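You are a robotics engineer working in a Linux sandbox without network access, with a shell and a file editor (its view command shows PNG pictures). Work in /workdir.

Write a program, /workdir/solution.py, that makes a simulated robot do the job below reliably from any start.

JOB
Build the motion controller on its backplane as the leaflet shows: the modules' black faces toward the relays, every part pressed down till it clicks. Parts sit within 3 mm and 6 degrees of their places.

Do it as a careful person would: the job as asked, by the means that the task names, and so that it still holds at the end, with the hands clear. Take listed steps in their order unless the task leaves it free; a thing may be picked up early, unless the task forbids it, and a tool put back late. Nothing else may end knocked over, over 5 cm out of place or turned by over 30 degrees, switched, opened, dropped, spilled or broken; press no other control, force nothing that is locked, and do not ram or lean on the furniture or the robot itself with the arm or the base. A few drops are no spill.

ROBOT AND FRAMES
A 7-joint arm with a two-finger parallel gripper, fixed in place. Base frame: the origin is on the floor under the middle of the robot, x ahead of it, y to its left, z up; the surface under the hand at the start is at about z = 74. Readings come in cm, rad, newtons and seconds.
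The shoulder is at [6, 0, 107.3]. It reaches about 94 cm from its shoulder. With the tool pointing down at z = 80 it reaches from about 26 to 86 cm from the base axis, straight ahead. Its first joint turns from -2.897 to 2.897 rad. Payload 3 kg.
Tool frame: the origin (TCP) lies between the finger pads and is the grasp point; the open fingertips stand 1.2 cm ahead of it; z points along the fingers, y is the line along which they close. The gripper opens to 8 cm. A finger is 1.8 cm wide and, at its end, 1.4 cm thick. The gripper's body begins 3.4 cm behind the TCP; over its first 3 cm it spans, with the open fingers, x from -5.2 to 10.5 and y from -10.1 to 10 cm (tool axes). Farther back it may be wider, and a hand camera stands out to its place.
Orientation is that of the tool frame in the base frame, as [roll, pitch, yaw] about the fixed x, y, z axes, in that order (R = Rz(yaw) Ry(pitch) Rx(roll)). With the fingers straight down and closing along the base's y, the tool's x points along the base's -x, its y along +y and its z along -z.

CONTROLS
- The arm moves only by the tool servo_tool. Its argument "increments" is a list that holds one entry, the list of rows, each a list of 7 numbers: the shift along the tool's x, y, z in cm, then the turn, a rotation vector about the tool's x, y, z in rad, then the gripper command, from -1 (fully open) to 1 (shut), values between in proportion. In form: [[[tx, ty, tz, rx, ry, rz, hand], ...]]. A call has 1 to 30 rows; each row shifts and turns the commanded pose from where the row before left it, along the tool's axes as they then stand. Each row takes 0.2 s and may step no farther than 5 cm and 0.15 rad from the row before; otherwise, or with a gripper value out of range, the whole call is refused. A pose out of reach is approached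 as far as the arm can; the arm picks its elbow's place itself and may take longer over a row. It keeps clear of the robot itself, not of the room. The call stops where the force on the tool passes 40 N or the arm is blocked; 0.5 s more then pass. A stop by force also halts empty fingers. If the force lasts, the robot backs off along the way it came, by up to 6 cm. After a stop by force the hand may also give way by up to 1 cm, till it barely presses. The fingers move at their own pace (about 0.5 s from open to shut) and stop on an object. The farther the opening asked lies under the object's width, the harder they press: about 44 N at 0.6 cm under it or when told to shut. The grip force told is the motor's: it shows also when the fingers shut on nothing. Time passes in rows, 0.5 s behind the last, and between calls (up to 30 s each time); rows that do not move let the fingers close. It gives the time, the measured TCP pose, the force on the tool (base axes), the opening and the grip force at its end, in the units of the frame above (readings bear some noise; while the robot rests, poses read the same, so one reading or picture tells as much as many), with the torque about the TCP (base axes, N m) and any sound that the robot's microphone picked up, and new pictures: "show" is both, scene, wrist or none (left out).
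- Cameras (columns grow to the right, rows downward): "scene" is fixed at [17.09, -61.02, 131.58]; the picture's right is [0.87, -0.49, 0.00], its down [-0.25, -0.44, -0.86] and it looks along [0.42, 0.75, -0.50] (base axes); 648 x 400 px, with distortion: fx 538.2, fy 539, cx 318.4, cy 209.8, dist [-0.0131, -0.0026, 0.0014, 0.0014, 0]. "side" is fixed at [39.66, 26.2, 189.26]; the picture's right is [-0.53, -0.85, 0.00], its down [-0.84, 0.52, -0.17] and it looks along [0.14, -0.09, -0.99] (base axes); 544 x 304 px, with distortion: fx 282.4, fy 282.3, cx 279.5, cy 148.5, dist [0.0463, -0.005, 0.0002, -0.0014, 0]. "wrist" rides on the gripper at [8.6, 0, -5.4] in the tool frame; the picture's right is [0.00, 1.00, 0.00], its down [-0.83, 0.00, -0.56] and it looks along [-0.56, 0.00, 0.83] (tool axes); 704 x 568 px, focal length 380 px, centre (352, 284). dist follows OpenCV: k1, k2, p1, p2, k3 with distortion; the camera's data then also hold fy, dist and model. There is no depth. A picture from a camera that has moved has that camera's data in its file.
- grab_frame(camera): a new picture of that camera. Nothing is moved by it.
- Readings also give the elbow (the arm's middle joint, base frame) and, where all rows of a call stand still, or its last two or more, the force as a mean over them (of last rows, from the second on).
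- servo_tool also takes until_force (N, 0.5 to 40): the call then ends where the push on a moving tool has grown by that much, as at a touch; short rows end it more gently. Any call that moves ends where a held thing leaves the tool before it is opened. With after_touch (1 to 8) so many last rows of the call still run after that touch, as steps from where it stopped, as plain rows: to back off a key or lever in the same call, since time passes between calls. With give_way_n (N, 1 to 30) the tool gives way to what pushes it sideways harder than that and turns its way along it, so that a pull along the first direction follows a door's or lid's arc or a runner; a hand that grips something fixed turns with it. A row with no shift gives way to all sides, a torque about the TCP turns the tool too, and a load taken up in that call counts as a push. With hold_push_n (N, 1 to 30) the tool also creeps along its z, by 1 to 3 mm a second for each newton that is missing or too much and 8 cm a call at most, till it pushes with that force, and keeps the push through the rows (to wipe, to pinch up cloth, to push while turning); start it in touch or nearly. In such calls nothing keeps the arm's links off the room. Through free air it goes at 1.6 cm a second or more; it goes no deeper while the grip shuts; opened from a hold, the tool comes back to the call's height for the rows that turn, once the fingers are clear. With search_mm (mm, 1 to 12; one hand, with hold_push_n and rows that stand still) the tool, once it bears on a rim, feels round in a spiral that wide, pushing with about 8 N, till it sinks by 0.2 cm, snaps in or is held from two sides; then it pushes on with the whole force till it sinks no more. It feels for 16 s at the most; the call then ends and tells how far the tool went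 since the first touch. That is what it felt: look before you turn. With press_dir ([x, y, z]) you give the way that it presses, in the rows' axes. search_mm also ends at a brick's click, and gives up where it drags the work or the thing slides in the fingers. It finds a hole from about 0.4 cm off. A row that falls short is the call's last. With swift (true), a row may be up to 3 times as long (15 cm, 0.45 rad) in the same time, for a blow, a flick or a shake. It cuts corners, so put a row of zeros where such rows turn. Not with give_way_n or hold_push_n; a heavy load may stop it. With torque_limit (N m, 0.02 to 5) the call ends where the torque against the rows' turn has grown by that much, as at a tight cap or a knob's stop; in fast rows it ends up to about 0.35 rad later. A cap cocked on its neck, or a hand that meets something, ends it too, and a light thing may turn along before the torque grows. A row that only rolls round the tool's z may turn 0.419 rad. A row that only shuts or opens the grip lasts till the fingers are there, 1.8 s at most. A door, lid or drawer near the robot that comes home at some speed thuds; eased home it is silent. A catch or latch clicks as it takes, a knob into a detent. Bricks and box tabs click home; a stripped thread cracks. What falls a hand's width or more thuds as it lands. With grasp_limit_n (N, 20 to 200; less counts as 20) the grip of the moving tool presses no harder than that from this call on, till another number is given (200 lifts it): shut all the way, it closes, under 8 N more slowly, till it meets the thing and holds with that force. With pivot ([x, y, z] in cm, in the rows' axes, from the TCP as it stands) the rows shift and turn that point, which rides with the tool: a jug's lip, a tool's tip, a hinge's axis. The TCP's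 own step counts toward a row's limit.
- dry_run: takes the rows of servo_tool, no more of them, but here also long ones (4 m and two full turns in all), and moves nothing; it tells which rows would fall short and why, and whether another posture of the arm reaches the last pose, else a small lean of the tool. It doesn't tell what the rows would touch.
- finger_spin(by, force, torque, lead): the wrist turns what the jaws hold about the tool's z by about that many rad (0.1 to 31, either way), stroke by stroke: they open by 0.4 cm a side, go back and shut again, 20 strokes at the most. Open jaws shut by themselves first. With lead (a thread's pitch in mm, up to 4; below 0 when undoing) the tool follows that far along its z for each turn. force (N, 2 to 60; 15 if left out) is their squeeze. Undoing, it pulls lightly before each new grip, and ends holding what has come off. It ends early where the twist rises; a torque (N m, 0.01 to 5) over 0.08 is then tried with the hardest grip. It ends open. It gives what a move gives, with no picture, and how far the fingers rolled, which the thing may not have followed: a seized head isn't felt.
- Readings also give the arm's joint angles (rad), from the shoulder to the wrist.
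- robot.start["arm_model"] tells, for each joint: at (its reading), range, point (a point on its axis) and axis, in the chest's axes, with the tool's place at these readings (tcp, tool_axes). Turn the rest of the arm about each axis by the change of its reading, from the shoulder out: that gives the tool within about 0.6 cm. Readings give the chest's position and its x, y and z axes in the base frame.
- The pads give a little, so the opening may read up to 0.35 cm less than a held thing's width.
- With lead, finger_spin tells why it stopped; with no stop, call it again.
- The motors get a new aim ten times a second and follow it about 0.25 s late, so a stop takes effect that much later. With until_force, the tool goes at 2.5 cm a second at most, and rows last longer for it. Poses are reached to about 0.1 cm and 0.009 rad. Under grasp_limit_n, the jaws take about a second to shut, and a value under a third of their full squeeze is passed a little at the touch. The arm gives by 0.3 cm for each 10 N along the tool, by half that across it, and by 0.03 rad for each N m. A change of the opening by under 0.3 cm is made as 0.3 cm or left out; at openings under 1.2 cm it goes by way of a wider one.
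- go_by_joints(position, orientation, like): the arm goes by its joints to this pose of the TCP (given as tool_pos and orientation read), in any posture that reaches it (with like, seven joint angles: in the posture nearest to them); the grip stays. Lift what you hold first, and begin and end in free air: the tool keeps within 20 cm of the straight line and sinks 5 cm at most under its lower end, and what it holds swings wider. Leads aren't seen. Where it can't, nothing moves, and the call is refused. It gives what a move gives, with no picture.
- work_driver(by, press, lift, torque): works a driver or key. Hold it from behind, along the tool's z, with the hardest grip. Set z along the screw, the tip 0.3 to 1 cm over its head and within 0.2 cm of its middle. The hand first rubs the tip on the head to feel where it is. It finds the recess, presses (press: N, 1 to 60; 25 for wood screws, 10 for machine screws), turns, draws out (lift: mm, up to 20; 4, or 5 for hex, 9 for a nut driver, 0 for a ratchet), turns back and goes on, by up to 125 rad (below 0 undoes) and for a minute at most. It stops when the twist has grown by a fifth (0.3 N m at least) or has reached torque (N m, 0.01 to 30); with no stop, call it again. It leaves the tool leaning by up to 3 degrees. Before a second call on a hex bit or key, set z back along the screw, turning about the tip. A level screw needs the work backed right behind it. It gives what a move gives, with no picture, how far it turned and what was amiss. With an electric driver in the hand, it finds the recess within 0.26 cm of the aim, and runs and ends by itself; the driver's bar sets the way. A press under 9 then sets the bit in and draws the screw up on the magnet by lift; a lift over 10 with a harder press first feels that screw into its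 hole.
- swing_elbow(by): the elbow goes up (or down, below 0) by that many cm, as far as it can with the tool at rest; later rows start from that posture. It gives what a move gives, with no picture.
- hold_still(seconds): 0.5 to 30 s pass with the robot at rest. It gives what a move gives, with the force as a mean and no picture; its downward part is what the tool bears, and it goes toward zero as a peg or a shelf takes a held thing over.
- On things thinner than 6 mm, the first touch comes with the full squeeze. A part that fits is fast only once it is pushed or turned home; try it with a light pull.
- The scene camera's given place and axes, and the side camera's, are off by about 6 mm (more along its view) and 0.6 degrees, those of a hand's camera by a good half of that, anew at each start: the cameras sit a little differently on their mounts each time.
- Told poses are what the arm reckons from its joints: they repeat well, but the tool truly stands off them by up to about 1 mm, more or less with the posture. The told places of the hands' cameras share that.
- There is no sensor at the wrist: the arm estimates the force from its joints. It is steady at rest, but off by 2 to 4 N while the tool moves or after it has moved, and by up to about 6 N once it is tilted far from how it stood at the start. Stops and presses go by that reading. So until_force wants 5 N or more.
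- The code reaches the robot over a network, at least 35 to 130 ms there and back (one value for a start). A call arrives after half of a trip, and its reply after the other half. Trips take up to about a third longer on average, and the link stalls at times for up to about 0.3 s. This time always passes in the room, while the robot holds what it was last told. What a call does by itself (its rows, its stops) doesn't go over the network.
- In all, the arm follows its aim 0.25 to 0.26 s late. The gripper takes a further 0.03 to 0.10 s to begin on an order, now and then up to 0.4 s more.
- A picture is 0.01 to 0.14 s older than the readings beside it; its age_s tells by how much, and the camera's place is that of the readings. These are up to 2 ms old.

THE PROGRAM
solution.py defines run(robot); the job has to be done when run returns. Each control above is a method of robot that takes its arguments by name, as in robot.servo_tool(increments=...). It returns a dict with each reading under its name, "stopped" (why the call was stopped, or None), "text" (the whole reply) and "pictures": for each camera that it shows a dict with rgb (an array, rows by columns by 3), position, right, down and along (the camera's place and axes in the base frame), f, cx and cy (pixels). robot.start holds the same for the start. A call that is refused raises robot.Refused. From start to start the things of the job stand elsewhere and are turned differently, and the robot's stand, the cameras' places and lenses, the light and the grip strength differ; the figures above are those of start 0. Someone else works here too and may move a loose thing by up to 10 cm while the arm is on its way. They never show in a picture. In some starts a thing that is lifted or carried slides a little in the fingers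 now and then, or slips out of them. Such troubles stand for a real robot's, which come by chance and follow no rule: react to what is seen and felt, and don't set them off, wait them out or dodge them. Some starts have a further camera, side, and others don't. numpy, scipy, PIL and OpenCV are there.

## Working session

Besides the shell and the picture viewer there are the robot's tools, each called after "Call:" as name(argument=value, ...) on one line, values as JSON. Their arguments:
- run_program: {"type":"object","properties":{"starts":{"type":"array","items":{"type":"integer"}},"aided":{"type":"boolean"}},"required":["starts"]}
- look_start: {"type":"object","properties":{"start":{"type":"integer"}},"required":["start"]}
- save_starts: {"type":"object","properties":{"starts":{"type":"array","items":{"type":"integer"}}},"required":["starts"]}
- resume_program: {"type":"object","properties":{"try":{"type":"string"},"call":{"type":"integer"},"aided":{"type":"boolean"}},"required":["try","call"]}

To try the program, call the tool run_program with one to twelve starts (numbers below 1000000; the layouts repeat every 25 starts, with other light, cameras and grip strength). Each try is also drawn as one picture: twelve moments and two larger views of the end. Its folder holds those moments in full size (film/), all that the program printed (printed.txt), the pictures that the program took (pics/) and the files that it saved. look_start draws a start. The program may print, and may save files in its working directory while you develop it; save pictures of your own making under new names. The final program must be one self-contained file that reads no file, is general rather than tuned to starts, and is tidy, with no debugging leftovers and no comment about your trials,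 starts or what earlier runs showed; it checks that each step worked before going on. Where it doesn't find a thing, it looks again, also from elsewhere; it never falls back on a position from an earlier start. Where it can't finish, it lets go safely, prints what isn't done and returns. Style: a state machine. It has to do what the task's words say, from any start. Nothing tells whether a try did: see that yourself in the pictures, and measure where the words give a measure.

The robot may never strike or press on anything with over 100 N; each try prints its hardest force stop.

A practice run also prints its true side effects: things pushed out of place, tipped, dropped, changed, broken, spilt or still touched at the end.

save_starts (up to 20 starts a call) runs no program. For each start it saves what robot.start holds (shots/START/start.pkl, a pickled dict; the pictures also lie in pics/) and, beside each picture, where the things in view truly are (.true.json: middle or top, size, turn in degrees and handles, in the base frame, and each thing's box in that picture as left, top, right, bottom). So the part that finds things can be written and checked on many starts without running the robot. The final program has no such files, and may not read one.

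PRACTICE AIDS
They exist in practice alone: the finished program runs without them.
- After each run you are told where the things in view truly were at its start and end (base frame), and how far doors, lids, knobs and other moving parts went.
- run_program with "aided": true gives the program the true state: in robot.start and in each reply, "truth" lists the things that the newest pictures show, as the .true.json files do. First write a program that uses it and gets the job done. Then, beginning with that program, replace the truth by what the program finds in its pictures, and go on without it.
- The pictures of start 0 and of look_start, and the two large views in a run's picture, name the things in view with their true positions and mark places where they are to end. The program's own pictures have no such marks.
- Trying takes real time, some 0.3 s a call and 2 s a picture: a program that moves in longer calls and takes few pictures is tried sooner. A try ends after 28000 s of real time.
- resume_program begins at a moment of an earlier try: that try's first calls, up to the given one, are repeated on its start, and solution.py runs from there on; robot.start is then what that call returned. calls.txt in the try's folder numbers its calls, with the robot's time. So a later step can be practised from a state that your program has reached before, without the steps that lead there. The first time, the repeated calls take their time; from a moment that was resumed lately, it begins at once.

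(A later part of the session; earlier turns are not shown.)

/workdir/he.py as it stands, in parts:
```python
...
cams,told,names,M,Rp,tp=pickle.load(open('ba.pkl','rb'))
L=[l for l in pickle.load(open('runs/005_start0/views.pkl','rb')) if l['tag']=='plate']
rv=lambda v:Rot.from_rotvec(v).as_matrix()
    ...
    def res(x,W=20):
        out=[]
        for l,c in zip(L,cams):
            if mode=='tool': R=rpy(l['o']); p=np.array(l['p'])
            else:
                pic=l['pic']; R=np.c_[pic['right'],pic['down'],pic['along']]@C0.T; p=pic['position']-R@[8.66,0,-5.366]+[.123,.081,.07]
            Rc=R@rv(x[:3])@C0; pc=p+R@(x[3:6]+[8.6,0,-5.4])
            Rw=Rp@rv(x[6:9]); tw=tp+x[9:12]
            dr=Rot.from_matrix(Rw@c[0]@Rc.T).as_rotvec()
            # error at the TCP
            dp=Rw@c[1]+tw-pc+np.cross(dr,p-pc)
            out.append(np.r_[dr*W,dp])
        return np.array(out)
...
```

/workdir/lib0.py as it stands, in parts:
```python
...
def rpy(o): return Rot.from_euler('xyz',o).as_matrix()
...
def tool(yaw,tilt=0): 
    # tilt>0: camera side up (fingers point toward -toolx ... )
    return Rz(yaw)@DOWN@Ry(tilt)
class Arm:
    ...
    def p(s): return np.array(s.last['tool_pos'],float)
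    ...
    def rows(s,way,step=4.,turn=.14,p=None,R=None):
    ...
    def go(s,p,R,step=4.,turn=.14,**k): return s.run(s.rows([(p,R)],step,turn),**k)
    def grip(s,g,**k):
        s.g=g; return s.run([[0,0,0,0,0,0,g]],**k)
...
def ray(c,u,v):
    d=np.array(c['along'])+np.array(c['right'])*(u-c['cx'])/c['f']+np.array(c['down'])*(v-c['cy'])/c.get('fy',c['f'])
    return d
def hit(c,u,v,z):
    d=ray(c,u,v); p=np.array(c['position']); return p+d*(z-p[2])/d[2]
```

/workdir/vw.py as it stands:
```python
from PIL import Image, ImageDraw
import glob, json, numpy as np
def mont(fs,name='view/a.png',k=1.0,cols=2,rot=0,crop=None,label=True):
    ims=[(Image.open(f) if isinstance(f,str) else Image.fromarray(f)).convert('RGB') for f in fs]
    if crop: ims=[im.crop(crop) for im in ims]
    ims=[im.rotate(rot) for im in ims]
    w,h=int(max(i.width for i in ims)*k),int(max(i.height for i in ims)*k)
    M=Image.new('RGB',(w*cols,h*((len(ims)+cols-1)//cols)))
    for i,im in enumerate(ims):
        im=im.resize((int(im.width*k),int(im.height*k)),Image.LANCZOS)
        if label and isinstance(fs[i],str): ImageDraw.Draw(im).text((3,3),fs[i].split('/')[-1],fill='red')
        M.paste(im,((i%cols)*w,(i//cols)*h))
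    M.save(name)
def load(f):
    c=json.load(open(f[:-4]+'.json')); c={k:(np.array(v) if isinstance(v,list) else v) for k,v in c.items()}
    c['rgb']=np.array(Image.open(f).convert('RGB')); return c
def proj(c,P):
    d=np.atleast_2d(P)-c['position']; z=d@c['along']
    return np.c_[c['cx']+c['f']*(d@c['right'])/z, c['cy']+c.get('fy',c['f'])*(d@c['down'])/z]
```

```bash
cd /workdir; cat > exp4.py <<'E'
def run(robot):
    a=Arm(robot); log=[]; rad=math.radians
    Rp=np.array([[0,1,0],[-1,0,0],[0,0,1.]]); tp=np.array([60.5,16.84,74.06]); Z=74.03
    def short(t):
        l=a.last; print(t,l['time'],l['tool_pos'],'F',l['wrist_force'],'w',l['width'],l['finger_force'],'q',np.round(l['joint angles'],1),(l['stopped'] or '')[:70], {k:v for k,v in l.items() if k not in robot.start and k not in('mean force',"joints allow a turn about the tool's z of") and not k.startswith('stopped')})
    def snap(tag,cam='wrist'):
        r=a.run([[0,0,0,0,0,0,a.g]],show=cam); log.append(dict(tag=tag,p=r['tool_pos'],o=r['orientation'],w=r['width'],pic=r['pictures'].get('wrist')))
    def opening(w): return 1-w/4
    def via(p,R,h=90):
        a.run(a.rows([([*a.p[:2],h],a.R),([*((a.p+p)/2)[:2],h],tool(0)),([*p[:2],h],R),(p,R)]))
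    def do(name,c,top,size,gz,plug,slot,floor,across_x,tin):
        u=np.array([math.cos(top),math.sin(top),0]); c=np.array([*c,Z])
        yaw=top if abs((top+.3+math.pi)%(2*math.pi)-math.pi)<1.6 else top-math.pi*np.sign(top)
        g=c+u*(gz-size[2]/2)+[0,0,max(1.4,size[0]-1)]
        a.g=opening(min(8,size[1]+2.4)); via(g+[0,0,4],tool(yaw)); a.go(g,tool(yaw),step=2); a.grip(1); short(name+' flat')
        spot=np.array([47,-34,g[2]]); az=-0.6
        y2=az+(yaw-top); y2=(y2+2.0)%(2*math.pi)-2.0
        via(spot+[0,0,2],tool(y2),86); a.go(spot+[0,0,.08],tool(y2),step=.6); a.grip(opening(min(8,size[1]+2.4))); short('put')
        R=tool(az,rad(tin)); u=np.array([math.cos(az),math.sin(az),0])
        h=max(1.68,size[0]/2); g=np.array([*spot[:2],Z+h])+u*0.3
        via(g-R[:,2]*5,R,84); snap(name+' lying'); a.go(g,R,step=1.5); short('at'); a.grip(1); short('tilted grip'); snap(name+' gripped','both')
        a.go(g+[0,0,8],R); 
        y3=az+math.pi/2; R3=tool(y3,rad(tin-88))
        q=np.array([*spot[:2],Z+gz+.3])
        a.run(a.rows([([*spot[:2],86],tool(az+.7)),(q+[0,0,4],R3),(q+[0,0,.8],R3)])); snap(name+' upright','both')
        a.go(q-[0,0,.8],R3,step=.15,until_force=5); short('down, want %.2f'%q[2]); a.grip(opening(min(8,size[1]+2.4)))
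        a.go(a.p-R3[:,2]*5+[0,0,1],R3,step=2); snap(name+' stood','both')
        v=np.array([math.cos(y3),math.sin(y3),0]); c=np.array([*spot[:2],Z])-v*(size[0]/2-h)*-1*-1*-1
        # part's x runs along v; its lower face (h below the TCP) now points along +-v
        c=np.array([*spot[:2],Z])-v*(h-size[0]/2)
        y4=y3-(math.pi/2 if across_x else 0); w=size[0] if across_x else size[1]
        g=c+[0,0,size[2]-(1.0 if size[2]>5 else .1)]
        a.g=opening(min(8,w+2.4)); via(g+[0,0,5],tool(y4),88); snap(name+' above'); a.go(g,tool(y4),step=1.5); a.grip(1); short('regrip'); snap(name+' held')
        hang=g[2]-Z; t=tp+Rp@[*slot,0]; y5=0 if across_x else math.pi/2
        rim=floor+plug
        via(t+[0,0,rim+hang+1],tool(y5),92); snap(name+' hover','both')
        a.go(t+[0,0,floor+hang-.3],tool(y5),step=.15,until_force=7); short('touch, rim %.2f floor %.2f'%(t[2]+rim+hang,t[2]+floor+hang))
        a.run([[0,0,0,0,0,0,1]]*5,hold_push_n=25,search_mm=3); short('search'); print(a.last['text'].split('chest axes')[1][50:])
        a.run([[0,0,0,0,0,0,1]]*10,hold_push_n=30); short('push')
        a.grip(opening(w+1.0)); short('let go')
        a.go(a.p+[0,0,6],a.R); snap(name+' done','both')
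    do('axis',[49.1,-5.72],rad(73),[3,5.4,6.7],5.0,1.3,[10.2,3.2],.68,False,48)
    do('term',[46.3,6.98],rad(6),[1.4,3.4,2.7],1.85,1.0,[10.2,3.2],6.38,False,52)
    do('relay',[46.8,34.98],rad(42),[2.2,2.8,4.1],2.8,.8,[-10,-4.8],.7,True,52)
    do('fuse',[45,28.18],rad(-41),[1.4,2.6,3.1],2.15,1.2,[9.8,-4.8],.7,True,52)
    pickle.dump(log,open('views.pkl','wb'))
E
cat lib0.py exp4.py > solution.py
```

```text
(no output)
```

Call:
run_program(starts=[0])

```text
start 0: the program ran to its end; ended at 252 s after 124 calls; force stops 9, the hardest at 56 N; side effects: none; picture: runs/006_start0/film.png
truly, at the start (base frame, cm): supply module middle [75.8, 12.0, 75.9], turned -67.0 degrees; processor module middle [74.7, 27.9, 76.2], turned 178.0 degrees; input module middle [56.0, 63.3, 75.2], turned 141.0 degrees; output module middle [58.7, -12.4, 75.2], turned -130.0 degrees; safety module middle [77.3, -10.7, 75.2], turned -124.0 degrees; axis module middle [49.0, -5.8, 75.5], turned -107.0 degrees; terminal block middle [61.1, 51.3, 74.7], turned -95.0 degrees; memory block middle [82.5, 43.3, 74.7], turned -25.0 degrees; terminal block middle [58.1, 35.9, 74.7], turned -172.0 degrees; terminal block middle [72.5, -23.9, 74.7], turned -102.0 degrees; terminal block middle [47.8, -16.3, 74.7], turned 62.0 degrees; terminal block middle [46.2, 6.9, 74.7], turned -174.0 degrees; plug-in relay middle [46.7, 34.9, 75.1], turned 42.0 degrees; plug-in relay middle [38.7, 18.9, 75.1], turned -19.0 degrees; plug-in relay middle [66.1, 36.8, 75.1], turned 50.0 degrees; fuse carrier middle [44.9, 28.1, 74.7], turned 139.0 degrees
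truly, at the end (base frame, cm): supply module middle [75.8, 12.0, 75.9], turned -67.0 degrees; processor module middle [74.7, 27.9, 76.2], turned 178.0 degrees; input module middle [56.0, 63.3, 75.2], turned 141.0 degrees; output module middle [58.7, -12.4, 75.2], turned -130.0 degrees; safety module middle [77.3, -10.7, 75.2], turned -124.0 degrees; axis module middle [63.7, 6.8, 78.2], turned -90.0 degrees; terminal block middle [61.1, 51.3, 74.7], turned -95.0 degrees; memory block middle [82.5, 43.3, 74.7], turned -25.0 degrees; terminal block middle [58.1, 35.9, 74.7], turned -172.0 degrees; terminal block middle [72.5, -23.9, 74.7], turned -102.0 degrees; terminal block middle [47.8, -16.3, 74.7], turned 62.0 degrees; terminal block middle [49.6, -29.0, 74.7], turned -114.0 degrees; plug-in relay middle [47.2, -34.3, 75.1], turned -129.0 degrees; plug-in relay middle [38.7, 18.9, 75.1], turned -19.0 degrees; plug-in relay middle [66.1, 36.8, 75.1], turned 50.0 degrees; fuse carrier middle [44.1, -30.0, 74.7], turned 163.0 degrees
ar': '4, the hardest at 56 N'}
0]]
stops so far: 4, the hardest at 56 N
stopped in row 5: the force on the tool passed its limit at 40 N (the readings are from after the stop); the commanded pose is now the measured one
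push 185.7 [55.87, 26.87, 76.79] F [-12.8, -6.9, 30.8] w 0.02 0.8 q [ 0.1  0.6  0.3  2.1 -0.4  0.5  0.8]  {'stops so far': '4, the hardest at 56 N'}
let go 187.6 [55.83, 26.87, 76.77] F [-3.4, 0.3, 0.5] w 3.2 0.1 q [ 0.1  0.6  0.3  2.1 -0.4  0.5  0.8]  {'stops so far': '4, the hardest at 56 N'}
fuse flat 194.9 [45.55, 27.79, 75.43] F [-1.3, -0.3, 1.0] w 2.5 43.9 q [ 0.3  0.5  0.3  2.4 -0.4  0.3  1.7]  {'stops so far': '4, the hardest at 56 N'}
put 203.3 [47.14, -34.3, 79.46] F [-0.9, -0.5, 1.4] w 5.0 0.0 q [-0.7  0.5 -0.   2.3  0.   0.4 -0.1]  {'stops so far': '6, the hardest at 56 N'}
at 209.8 [47.23, -34.19, 75.7] F [-1.1, -0.4, -0.4] w 5.0 0.1 q [-0.6  1.  -0.1  1.3 -0.   1.7 -0.1]  {'stops so far': '6, the hardest at 56 N'}
tilted grip 211.3 [47.23, -34.18, 75.69] F [-1.3, -0.4, -0.3] w 2.79 44.2 q [-0.6  1.  -0.1  1.3 -0.   1.7 -0.1]  {'stops so far': '6, the hardest at 56 N'}
down, want 76.48 221.1 [47.06, -34.13, 76.18] F [-3.7, -0.2, -0.9] w 2.77 44.1 q [-1.4  0.7  0.5  2.1  0.4  0.6 -2.3] stopped in row 11: the force on the tool changed by as much as was ask {'stops so far': '6, the hardest at 56 N'}
regrip 231.5 [46.54, -34.75, 77.4] F [-1.5, -1.0, 1.8] w 0.8 0.0 q [-0.8  0.5  0.1  2.2 -0.1  0.4 -0. ] stopped in row 1: the force on the tool passed its limit at 40 N (the  {'stops so far': '8, the hardest at 56 N'}
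touch, rim 78.96 floor 77.76 241.9 [55.63, 7.05, 77.59] F [0.0, 1.6, 3.0] w 0.0 34.0 q [-0.2  0.5  0.3  2.3 -0.4  0.4  0.5]  {'stops so far': '8, the hardest at 56 N'}
search 246.0 [55.84, 7.14, 77.19] F [-2.2, -0.8, 1.1] w 0.0 0.1 q [-0.2  0.5  0.3  2.3 -0.4  0.4  0.5] stopped in row 5: the force on the tool passed its limit at 40 N (the  {'the tool went since the first touch': [0.21, 0.11, 0.01], 'stops so far': '9, the hardest at 56 N'}
0.0, 1.0]]
stops so far: 9, the hardest at 56 N
stopped in row 5: the force on the tool passed its limit at 40 N (the readings are from after the stop); the commanded pose is now the measured one
push 248.6 [55.84, 7.14, 77.17] F [-12.3, -2.2, 29.4] w 0.0 0.2 q [-0.2  0.5  0.3  2.3 -0.4  0.4  0.5]  {'stops so far': '9, the hardest at 56 N'}
let go 250.2 [55.83, 7.14, 77.17] F [-2.0, -0.5, -0.2] w 2.4 0.1 q [-0.2  0.5  0.3  2.3 -0.4  0.4  0.5]  {'stops so far': '9, the hardest at 56 N'}
```

```bash
cd /workdir; cat runs/006*/printed.txt | cut -c1-330
```

```text
axis flat 6.7 [49.64, -4.1, 76.04] F [-1.6, 0.7, 0.6] w 5.37 43.9 q [ 0.   0.4 -0.1  2.6  0.2  0.2 -1.5]  {}
put 13.7 [46.98, -33.94, 76.09] F [-2.3, -0.7, 2.2] w 7.79 0.1 q [-0.3  0.6 -0.4  2.2  0.5  0.4 -0.4]  {}
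at 19.9 [47.3, -34.18, 75.67] F [-2.2, 0.7, 0.5] w 7.79 0.1 q [-0.3  1.  -0.4  1.4  0.3  1.6 -0.2]  {}
tilted grip 21.4 [47.23, -34.15, 75.68] F [-0.5, 1.2, 0.7] w 5.37 43.5 q [-0.3  1.  -0.4  1.4  0.3  1.6 -0.2]  {}
down, want 79.33 30.1 [46.97, -34.03, 79.57] F [-5.2, 0.4, 0.0] w 5.37 44.1 q [-0.9  0.6 -0.   2.1  0.9  0.9 -2.5] stopped in row 6: the force on the tool changed by as much as was aske {}
regrip 41.1 [46.93, -34.17, 79.81] F [-1.9, 1.2, 4.0] w 5.37 44.2 q [-0.5  0.5 -0.1  2.3  0.1  0.4 -1.8]  {}
touch, rim 81.74 floor 80.44 51.0 [63.59, 6.62, 81.89] F [-2.3, 0.8, 0.6] w 5.37 43.8 q [-0.1  0.5  0.2  2.1 -0.2  0.5 -1.4] stopped in row 9: the force on the tool changed by as much as was aske {}
search 54.1 [63.68, 6.47, 80.6] F [0.4, 0.7, 2.8] w 5.37 43.5 q [-0.1  0.5  0.2  2.1 -0.2  0.5 -1.3] stopped in row 5: it sank and bears again, or is held from two sides;  {'the tool went since the first touch': [0.03, -0.12, -1.22], 'heard': 'snap'}
0]]
heard: snap
stopped in row 5: it sank and bears again, or is held from two sides; the commanded pose is now the measured one
push 56.7 [63.69, 6.47, 80.6] F [-10.7, -0.5, 28.9] w 5.37 43.7 q [-0.1  0.5  0.2  2.1 -0.2  0.5 -1.3]  {}
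let go 58.6 [63.68, 6.47, 80.59] F [-0.4, 0.6, 1.7] w 6.38 0.1 q [-0.1  0.5  0.2  2.1 -0.2  0.5 -1.3]  {}
term flat 67.3 [46.88, 7.08, 75.46] F [-2.5, -0.8, -0.7] w 3.3 43.9 q [ 0.2  0.4  0.   2.6 -0.1  0.1  0.1]  {}
put 73.8 [47.07, -34.07, 75.54] F [-1.2, -0.7, 0.4] w 5.8 0.1 q [-0.4  0.6 -0.2  2.2  0.3  0.4 -0.3]  {}
at 80.2 [47.24, -34.21, 75.79] F [-0.1, 0.2, 0.8] w 5.8 0.0 q [-0.5  1.  -0.3  1.3  0.1  1.7 -0.2]  {}
tilted grip 81.8 [47.24, -34.22, 75.72] F [-1.2, 0.3, 1.5] w 3.32 43.7 q [-0.5  1.1 -0.3  1.3  0.1  1.7 -0.2]  {}
down, want 76.18 90.6 [47.04, -34.01, 76.37] F [-3.0, 0.8, 0.9] w 3.32 43.9 q [-1.1  0.6  0.2  2.1  0.7  0.8 -2.4] stopped in row 7: the force on the tool changed by as much as was aske {}
regrip 101.6 [46.41, -34.84, 76.56] F [-2.3, -0.5, 1.8] w 0.0 33.4 q [-0.7  0.5  0.   2.2 -0.   0.4 -1.7]  {}
touch, rim 84.04 floor 83.04 112.6 [63.74, 6.54, 82.72] F [-2.0, -0.3, -1.5] w 0.0 34.3 q [-0.3  0.5  0.4  2.1 -0.3  0.6 -1.3]  {}
search 119.3 [63.49, 6.74, 82.69] F [-1.9, 0.1, -0.5] w 0.0 0.1 q [-0.3  0.5  0.4  2.1 -0.3  0.6 -1.3] stopped in row 5: the force on the tool passed its limit at 40 N (the  {'the tool went since the first touch': [-0.24, 0.2, 0.0], 'stops so far': '1, the hardest at 40 N'}
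0]]
stops so far: 1, the hardest at 40 N
stopped in row 5: the force on the tool passed its limit at 40 N (the readings are from after the stop); the commanded pose is now the measured one
push 121.9 [63.53, 6.74, 82.69] F [-13.9, -1.4, 30.1] w 0.07 2.7 q [-0.2  0.5  0.4  2.1 -0.3  0.6 -1.3]  {'stops so far': '1, the hardest at 40 N'}
let go 123.8 [63.59, 6.7, 82.7] F [-2.2, 0.7, 0.1] w 4.42 0.1 q [-0.2  0.5  0.4  2.1 -0.3  0.6 -1.3]  {'stops so far': '1, the hardest at 40 N'}
relay flat 133.3 [47.41, 35.43, 75.34] F [-0.6, 0.0, 2.0] w 2.74 44.1 q [ 0.4  0.6  0.3  2.2 -0.4  0.4  0.3]  {'stops so far': '1, the hardest at 40 N'}
put 141.9 [46.98, -34.32, 77.89] F [-0.9, -0.5, 0.2] w 5.25 0.0 q [-0.6  0.5 -0.1  2.3  0.1  0.4 -0.2]  {'stops so far': '2, the hardest at 56 N'}
at 148.2 [47.68, -34.49, 76.72] F [5.4, -3.1, 21.0] w 5.25 0.1 q [-0.6  1.  -0.1  1.3  0.1  1.7 -0.1]  {'stops so far': '2, the hardest at 56 N'}
tilted grip 149.2 [47.72, -34.21, 76.79] F [3.0, 3.0, 26.5] w 2.12 43.5 q [-0.6  1.  -0.1  1.3  0.1  1.7 -0.1]  {'stops so far': '2, the hardest at 56 N'}
down, want 77.13 157.4 [47.11, -34.13, 78.43] F [-4.2, 0.0, 2.1] w 2.11 43.8 q [-1.2  0.6  0.4  2.1  0.6  0.7 -2.3] stopped in row 2: the force on the tool changed by as much as was aske {'stops so far': '2, the hardest at 56 N'}
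regrip 167.9 [46.91, -34.61, 79.28] F [-1.6, -1.6, 1.7] w 1.6 0.0 q [-0.7  0.5 -0.   2.3  0.   0.4 -0.1] stopped in row 1: the force on the tool passed its limit at 40 N (the  {'stops so far': '3, the hardest at 56 N'}
touch, rim 79.56 floor 78.76 178.1 [55.74, 26.88, 78.44] F [-3.1, 0.0, -0.3] w 0.0 34.0 q [ 0.1  0.6  0.4  2.1 -0.4  0.5  0.8]  {'stops so far': '3, the hardest at 56 N'}
search 183.1 [55.88, 26.87, 76.79] F [-2.1, -1.3, 0.4] w 0.0 0.1 q [ 0.1  0.6  0.3  2.1 -0.4  0.5  0.8] stopped in row 5: the force on the tool passed its limit at 40 N (the  {'the tool went since the first touch': [0.13, -0.06, 0.0], 'stops so far': '4, the hardest at 56 N'}
0]]
stops so far: 4, the hardest at 56 N
stopped in row 5: the force on the tool passed its limit at 40 N (the readings are from after the stop); the commanded pose is now the measured one
push 185.7 [55.87, 26.87, 76.79] F [-12.8, -6.9, 30.8] w 0.02 0.8 q [ 0.1  0.6  0.3  2.1 -0.4  0.5  0.8]  {'stops so far': '4, the hardest at 56 N'}
let go 187.6 [55.83, 26.87, 76.77] F [-3.4, 0.3, 0.5] w 3.2 0.1 q [ 0.1  0.6  0.3  2.1 -0.4  0.5  0.8]  {'stops so far': '4, the hardest at 56 N'}
fuse flat 194.9 [45.55, 27.79, 75.43] F [-1.3, -0.3, 1.0] w 2.5 43.9 q [ 0.3  0.5  0.3  2.4 -0.4  0.3  1.7]  {'stops so far': '4, the hardest at 56 N'}
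put 203.3 [47.14, -34.3, 79.46] F [-0.9, -0.5, 1.4] w 5.0 0.0 q [-0.7  0.5 -0.   2.3  0.   0.4 -0.1]  {'stops so far': '6, the hardest at 56 N'}
at 209.8 [47.23, -34.19, 75.7] F [-1.1, -0.4, -0.4] w 5.0 0.1 q [-0.6  1.  -0.1  1.3 -0.   1.7 -0.1]  {'stops so far': '6, the hardest at 56 N'}
tilted grip 211.3 [47.23, -34.18, 75.69] F [-1.3, -0.4, -0.3] w 2.79 44.2 q [-0.6  1.  -0.1  1.3 -0.   1.7 -0.1]  {'stops so far': '6, the hardest at 56 N'}
down, want 76.48 221.1 [47.06, -34.13, 76.18] F [-3.7, -0.2, -0.9] w 2.77 44.1 q [-1.4  0.7  0.5  2.1  0.4  0.6 -2.3] stopped in row 11: the force on the tool changed by as much as was ask {'stops so far': '6, the hardest at 56 N'}
regrip 231.5 [46.54, -34.75, 77.4] F [-1.5, -1.0, 1.8] w 0.8 0.0 q [-0.8  0.5  0.1  2.2 -0.1  0.4 -0. ] stopped in row 1: the force on the tool passed its limit at 40 N (the  {'stops so far': '8, the hardest at 56 N'}
touch, rim 78.96 floor 77.76 241.9 [55.63, 7.05, 77.59] F [0.0, 1.6, 3.0] w 0.0 34.0 q [-0.2  0.5  0.3  2.3 -0.4  0.4  0.5]  {'stops so far': '8, the hardest at 56 N'}
search 246.0 [55.84, 7.14, 77.19] F [-2.2, -0.8, 1.1] w 0.0 0.1 q [-0.2  0.5  0.3  2.3 -0.4  0.4  0.5] stopped in row 5: the force on the tool passed its limit at 40 N (the  {'the tool went since the first touch': [0.21, 0.11, 0.01], 'stops so far': '9, the hardest at 56 N'}
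0.0, 1.0]]
stops so far: 9, the hardest at 56 N
stopped in row 5: the force on the tool passed its limit at 40 N (the readings are from after the stop); the commanded pose is now the measured one
push 248.6 [55.84, 7.14, 77.17] F [-12.3, -2.2, 29.4] w 0.0 0.2 q [-0.2  0.5  0.3  2.3 -0.4  0.4  0.5]  {'stops so far': '9, the hardest at 56 N'}
let go 250.2 [55.83, 7.14, 77.17] F [-2.0, -0.5, -0.2] w 2.4 0.1 q [-0.2  0.5  0.3  2.3 -0.4  0.4  0.5]  {'stops so far': '9, the hardest at 56 N'}
```

```bash
cd /workdir; python3 - <<'E'
from vw import *
from lib0 import *
L=pickle.load(open('runs/006_start0/views.pkl','rb'))
import cv2
ims=[]
for l in L[:14]+L[17:19]:
    im=l['pic']['rgb'][130:568,130:574].copy(); cv2.putText(im,l['tag'],(5,20),0,.6,(255,0,0),2); ims.append(im)
mont(ims,cols=4,k=.95)
E
```

```text
(no output)
```

View /workdir/view/a.png

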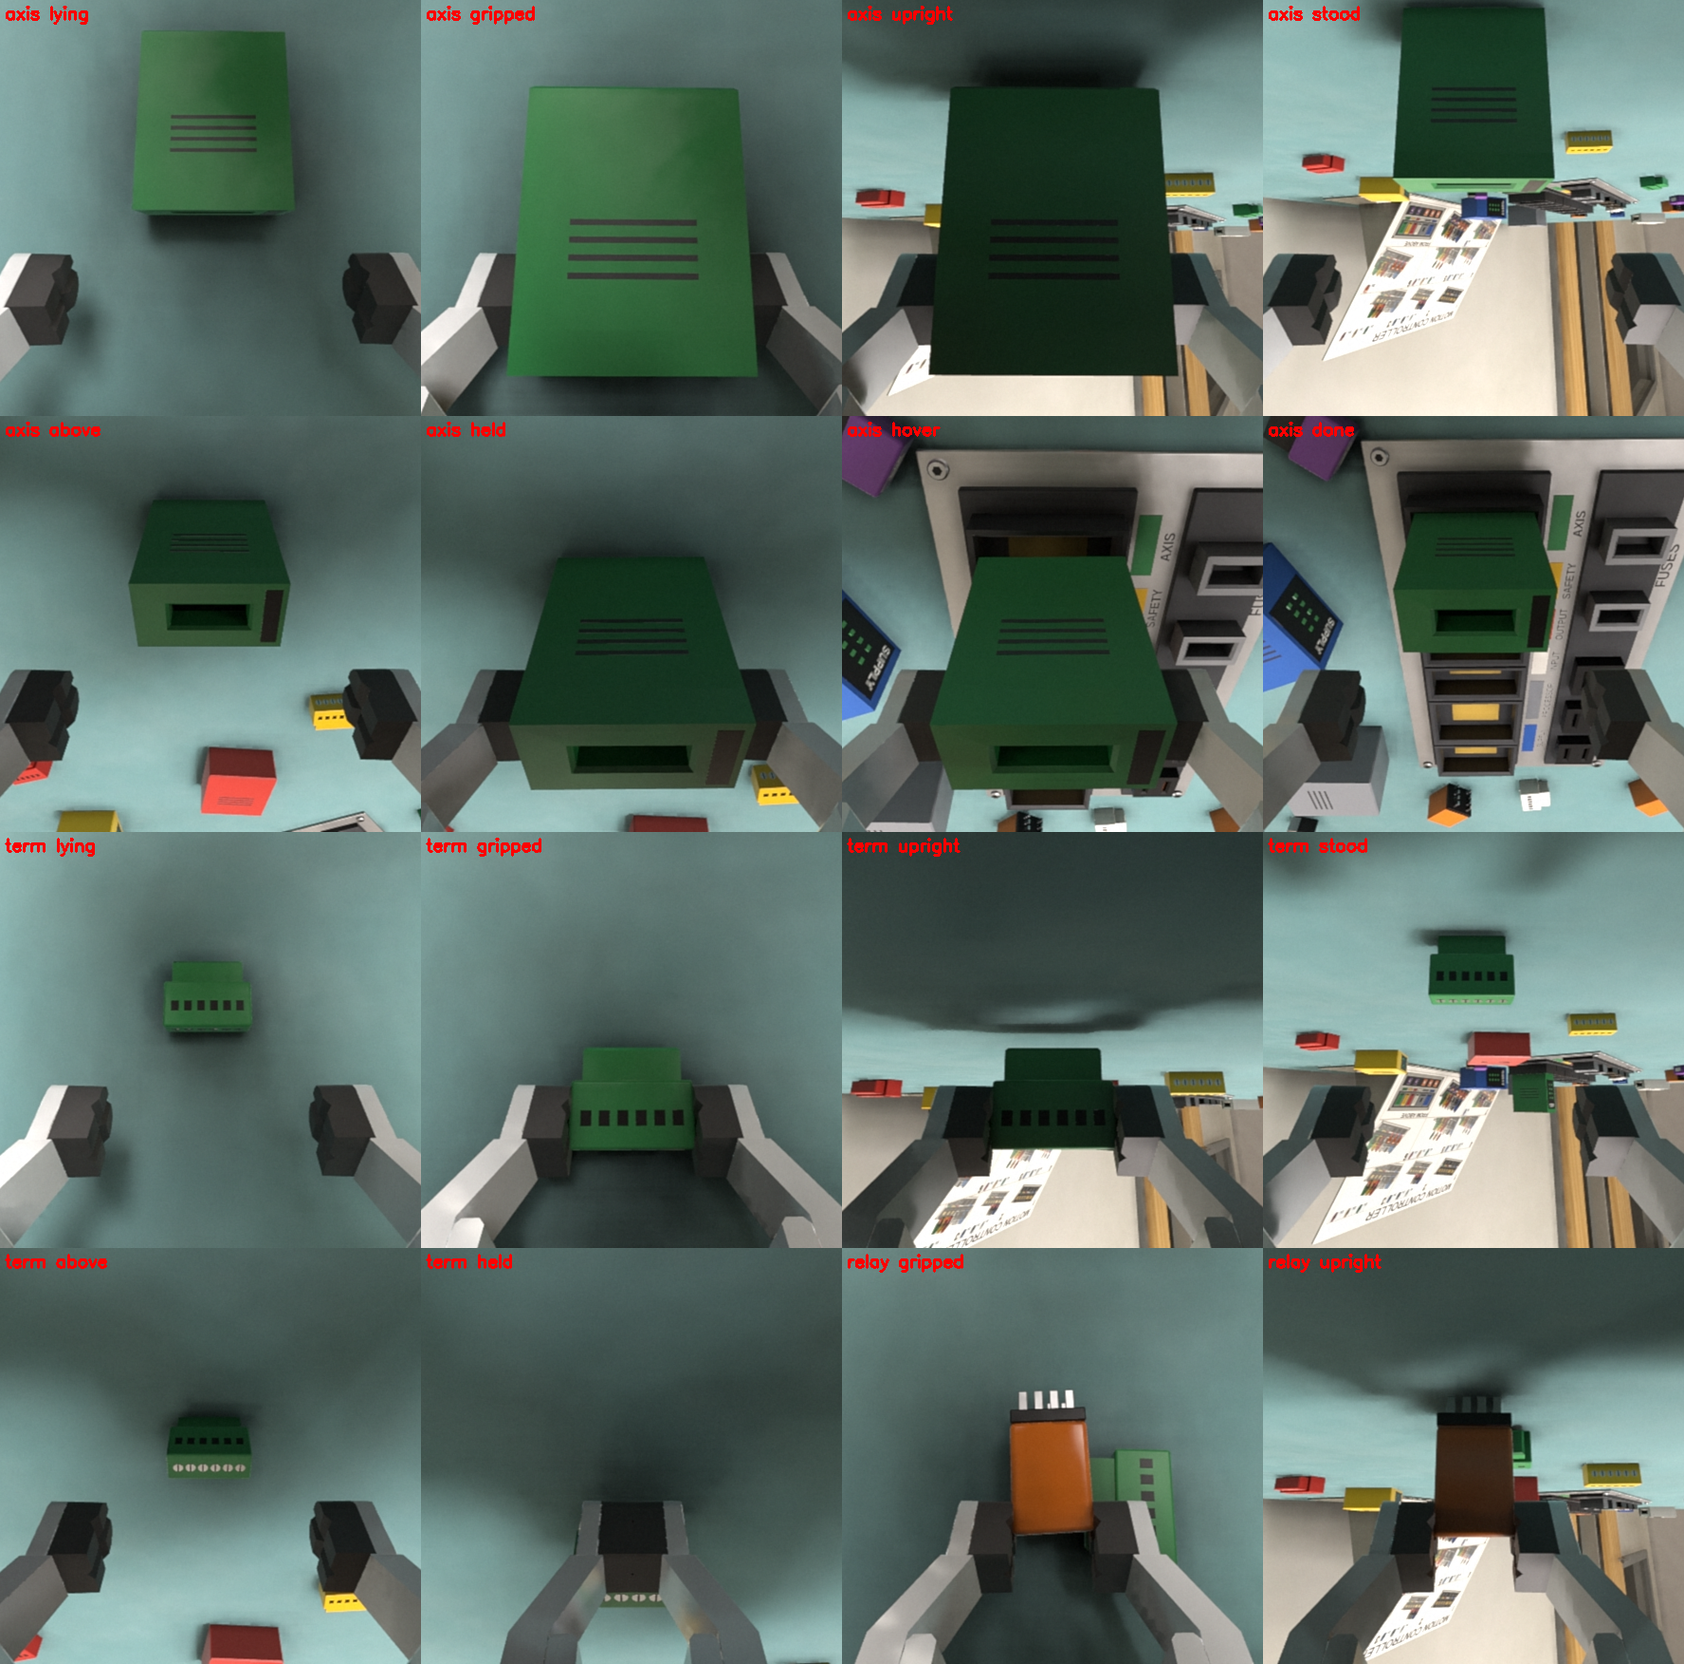

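```bash
cd /workdir
cat > meas.py <<'E'
from vw import *
from lib0 import *
import cv2
C0=np.array([[0,1,0],[-.8269,0,-.5624],[-.5624,0,.8269]]).T; u,_,v=np.linalg.svd(C0); C0=u@v
def cal(l):
    R=rpy(l['o']); C=R@Rot.from_rotvec([-.0046,-.0022,-.0088]).as_matrix()@C0
    return dict(position=np.array(l['p'])+R@[8.683,-.126,-5.374],right=C[:,0],down=C[:,1],along=C[:,2],f=380.4,cx=351.5,cy=283.5,rgb=l['pic']['rgb'])
def rect(c,o,ex,ey,rx,ry,s=60,st=.5):
    X,Y=np.meshgrid(np.arange(rx[0],rx[1],1/s),np.arange(ry[1],ry[0],-1/s))
    P=np.array(o)+X.reshape(-1,1)*ex+Y.reshape(-1,1)*ey
    uv=proj(c,P).astype(np.float32).reshape(*X.shape,2)
    im=cv2.remap(c['rgb'],uv[...,0],uv[...,1],cv2.INTER_CUBIC); im=((im/255.)**.6*255).astype(np.uint8)
    for x in np.arange(rx[0],rx[1],st):
        u=int(round((x-rx[0])*s)); im[:,u]=im[:,u]*.7+np.array([255,0,0])*.3; cv2.putText(im,'%g'%x,(u,12),0,.35,(255,255,0),1)
    for y in np.arange(ry[0]+st,ry[1],st):
        v=int(round((ry[1]-y)*s)); im[v]=im[v]*.7+np.array([255,0,0])*.3; cv2.putText(im,'%g'%y,(0,v),0,.35,(255,255,0),1)
    return im
if __name__=='__main__':
    A=pickle.load(open('runs/005_start0/views.pkl','rb')); B={l['tag']:l for l in pickle.load(open('runs/006_start0/views.pkl','rb'))}
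    def ax(d): d=math.radians(d); return np.array([math.sin(d),-math.cos(d),0]),np.array([math.cos(d),math.sin(d),0])
    b=np.array([.12,.08,.03]); ims=[]
    ims.append(rect(cal(A[34]),b+[49,-5.8,77],*ax(73),(-4,4),(-4,4),55))
    ex,ey=ax(73); ims.append(rect(cal(A[30]),b+[49,-5.8,75.5]-2.7*ex,np.array([0,0,1.]),ey,(-4,4),(-4,4),55))
    ims.append(rect(cal(B['axis done']),[63.68,6.47,81.52],np.array([0,-1.,0]),np.array([1.,0,0]),(-4,4),(-4,4),55))
    r=((-2.5,2.5),(-2.5,2.5),88)
    ims.append(rect(cal(B['term lying']),[47,-34,75.43],*ax(-34.4),*r))
    ims.append(rect(cal(B['term lying']),[47,-34,75.2],*ax(-34.4),*r))
    ims.append(rect(cal(A[47]),b+[46.7,34.9,76.2],*ax(42),*r))
    ims.append(rect(cal(A[50]),b+[44.9,28.1,75.4],*ax(-41),*r))
    ims.append(rect(cal(A[50]),b+[44.9,28.1,75.15],*ax(-41),*r))
    mont(ims,cols=4)
    # leaflet corners by triangulation
    d='runs/003_start0/pics/'
    def tri(obs):
        H=np.zeros((3,3)); g=np.zeros(3)
        for n,u,v in obs:
            c=load(d+f'{n:03d}_wrist.png'); r=ray(c,704-u/1.3,568-v/1.3); r/=np.linalg.norm(r); Q=np.eye(3)-np.outer(r,r); H+=Q; g+=Q@c['position']
        return np.linalg.solve(H,g)
    a=tri([(2,284,327),(6,1171-915,785-738)]); a2=tri([(3,1541-915,333),(5,655,784-738)]); print('frame top',a,a2)
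    c=load(d+'005_wrist.png'); br=hit(c,704-680/1.3,568-(1408-738)/1.3,74.1); c=load(d+'006_wrist.png'); bl=hit(c,704-(1133-915)/1.3,568-(1380-738)/1.3,74.1); print(bl,br,np.linalg.norm(bl-br))
    n=np.cross(br-bl,(a+a2)/2-bl); n/=np.linalg.norm(n); print(n,np.degrees(np.arcsin(n[2])))
    for k,u,v in ((2,276,276),(3,1554-915,280)):
        c=load(d+f'{k:03d}_wrist.png'); r=ray(c,704-u/1.3,568-v/1.3); P=c['position']+r*((bl-c['position'])@n)/(r@n); print(P,np.linalg.norm(P-bl),np.linalg.norm(P-br))
E
python3 meas.py
```

```text
frame top [100.15542789  36.31679899  97.70643366] [95.00658769 -3.763392   97.68748829]
[87.00172583 39.05050255 74.1       ] [81.53300909 -2.95961958 74.1       ] 42.36457510600116
[-0.86181778  0.11218814  0.49465537] 29.647027442312414
[101.80826125  36.91057536 100.38215687] 30.241768287095546 51.87937995687979
[ 96.35624695  -4.90752802 100.36770687] 52.05581562976113 30.224413185954724
```

View /workdir/view/a.png

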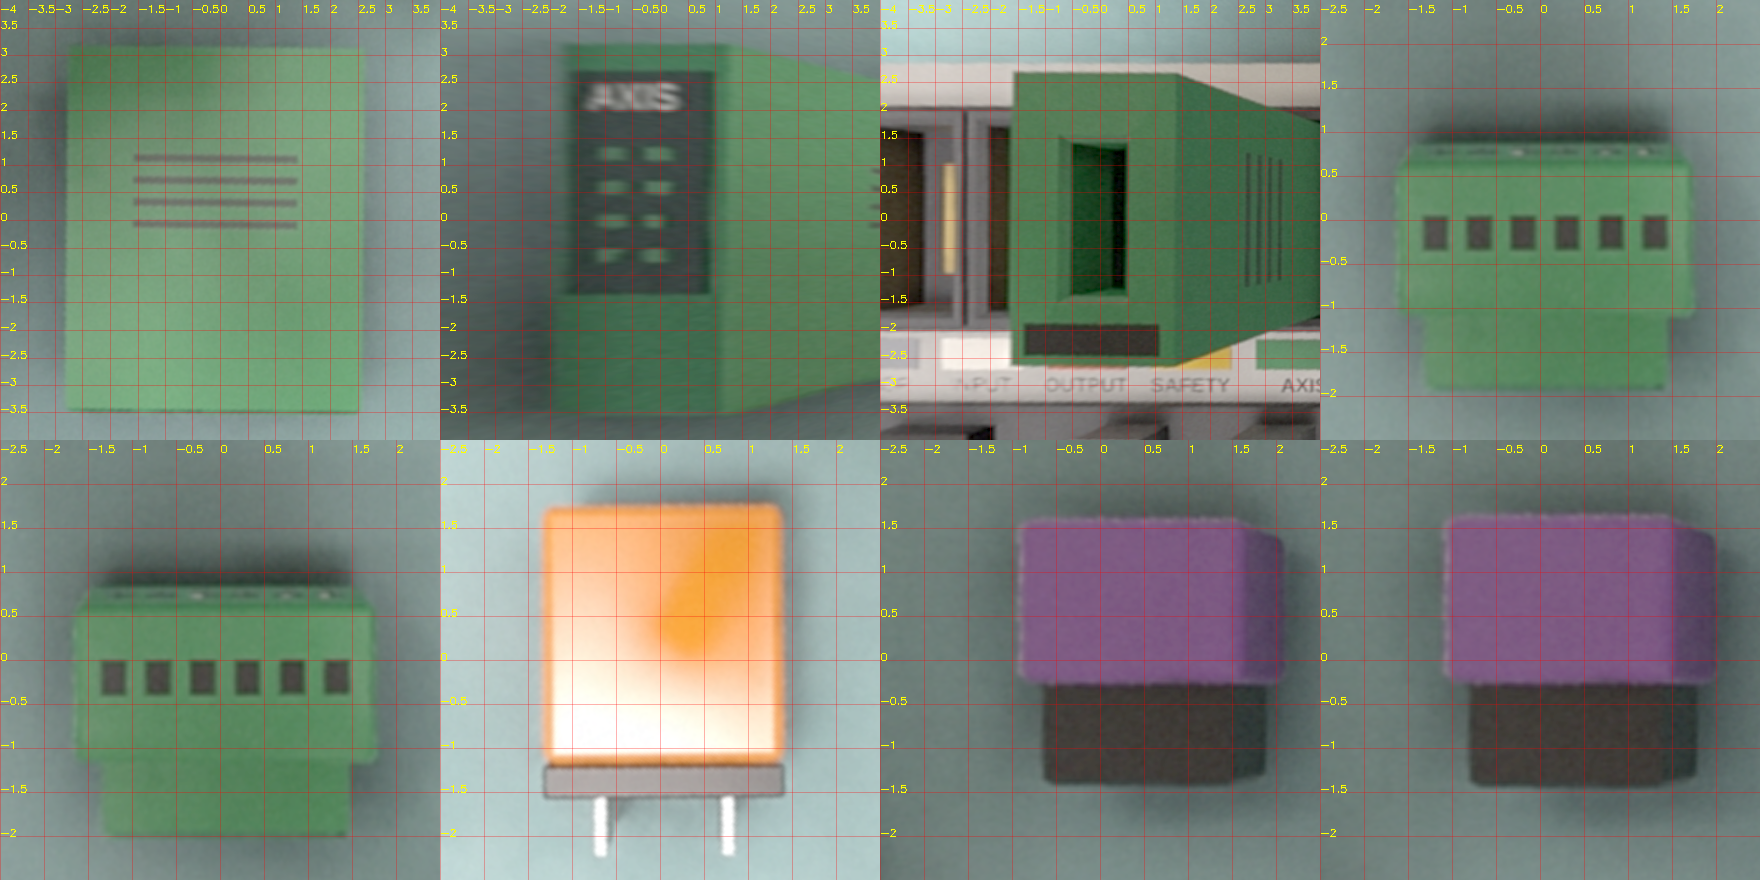

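```bash
cd /workdir
cat > col.py <<'E'
from vw import *
from lib0 import *
import cv2
import matplotlib
E
python3 -c "import matplotlib" ; python3 -c "import sklearn"; cat > col.py <<'E'
from vw import *
from lib0 import *
import cv2
def feats(rgb):
    L=np.log(cv2.GaussianBlur(rgb.astype(np.float32),(0,0),.8)+6)
    a=L[...,0]-L[...,1]; b=L[...,2]-L[...,1]; v=L.max(2)
    t=(a<-.12)&(a>-.7)&(abs(b)<.2); ma,mb=np.median(a[t]),np.median(b[t])
    t=(abs(a-ma)<.1)&(abs(b-mb)<.06)
    s=lambda x:cv2.resize(cv2.GaussianBlur(cv2.resize(x.astype(np.float32),None,fx=.125,fy=.125,interpolation=cv2.INTER_AREA),(0,0),3),rgb.shape[1::-1])
    bg=(s(t*v)+1e-3*np.median(v[t]))/(s(t)+1e-3)
    return np.dstack([a-ma,b-mb,v-bg]),ma,mb,np.median(v[t])
names=['blue','grey','white','red','yellow','green','blue','black','white','red','yellow','green','orange','orange','orange','purple']
col=dict(blue=(0,0,255),grey=(130,130,130),white=(255,255,255),red=(255,0,0),yellow=(255,255,0),green=(0,200,0),black=(70,40,0),orange=(255,140,0),purple=(180,0,255),table=(0,200,200))
I=np.full((900,1800,3),30,np.uint8)
rng=np.random.default_rng(0)
for s in range(25):
    c=load(f'shots/{s}/pics/000_wrist.png'); F,ma,mb,mv=feats(c['rgb']); 
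    print(s,'%.2f %.2f %.0f'%(ma,mb,np.exp(mv)),end=' | ')
    T={}
    for cam in ('scene','side','wrist'):
        for t in json.load(open(f'shots/{s}/pics/000_{cam}.true.json'))['things']: T[tuple(t['centre'])]=t
    TT=json.load(open(f'shots/{s}/pics/000_scene.true.json'))['things']
    if len(TT)!=16: continue
    def dots(px,n):
        for f in px[rng.integers(0,len(px),25)]:
            cv2.circle(I,(int(330+f[0]*260),int(350-f[1]*260)),1,col[n],-1)
            cv2.circle(I,(int(1250+f[0]*260),int(300-f[2]*220)),1,col[n],-1)
    for t,n in zip(TT,names):
        y=math.radians(t['yaw']); R=np.array([[0,-math.sin(y),math.cos(y)],[0,math.cos(y),math.sin(y)],[1,0,0]])
        P=t['centre']+(np.array(np.meshgrid(*[[-1,1]]*3)).reshape(3,-1).T*np.array(t['size'])*.3)@R.T
        uv=proj(c,P)
        if uv.min()<0 or uv[:,0].max()>700 or uv[:,1].max()>390: continue
        m=np.zeros((568,704),np.uint8); cv2.fillConvexPoly(m,cv2.convexHull(uv.astype(np.int32)),1); dots(F[m>0],n)
        m2=cv2.dilate(m,np.ones((45,45)))-cv2.dilate(m,np.ones((33,33))); px=F[m2>0]; px=px[np.hypot(px[:,0],px[:,1])<.2]
        if len(px) and n in('black','grey'): dots(px,'table')
for x in np.arange(-1,2.1,.5):
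    for o in (330,1250): cv2.line(I,(int(o+x*260),0),(int(o+x*260),900),(70,70,70)); cv2.putText(I,'%g'%x,(int(o+x*260),890),0,.5,(255,255,255))
for y in np.arange(-2.5,1.6,.5):
    cv2.line(I,(0,int(350-y*260)),(880,int(350-y*260)),(70,70,70)); cv2.putText(I,'%g'%y,(0,int(350-y*260)),0,.5,(255,255,255))
    cv2.line(I,(920,int(300-y*220)),(1800,int(300-y*220)),(70,70,70)); cv2.putText(I,'%g'%y,(920,int(300-y*220)),0,.5,(255,255,255))
Image.fromarray(I).save('view/a.png')
E
python3 col.py
```

```text
0 -0.22 -0.02 174 | 1 -0.21 -0.04 145 | 2 -0.24 -0.01 160 | 3 -0.26 -0.04 167 | 4 -0.23 0.00 147 | 5 -0.28 -0.03 170 | 6 -0.25 -0.02 162 | 7 -0.28 0.03 156 | 8 -0.29 -0.03 164 | 9 -0.25 0.02 156 | 10 -0.25 -0.01 170 | 11 -0.24 -0.04 193 | 12 -0.28 -0.01 163 | 13 -0.23 -0.07 169 | 14 -0.27 -0.01 170 | 15 -0.28 -0.01 153 | 16 -0.27 -0.00 175 | 17 -0.22 -0.02 156 | 18 -0.25 0.00 142 | 19 -0.31 0.02 156 | 20 -0.34 0.05 156 | 21 -0.21 -0.06 179 | 22 -0.24 -0.02 166 | 23 -0.25 0.02 165 | 24 -0.30 0.05 170 | Traceback (most recent call last):
  File "<string>", line 1, in <module>
    import matplotlib
ModuleNotFoundError: No module named 'matplotlib'
Traceback (most recent call last):
  File "<string>", line 1, in <module>
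    import sklearn
ModuleNotFoundError: No module named 'sklearn'
```

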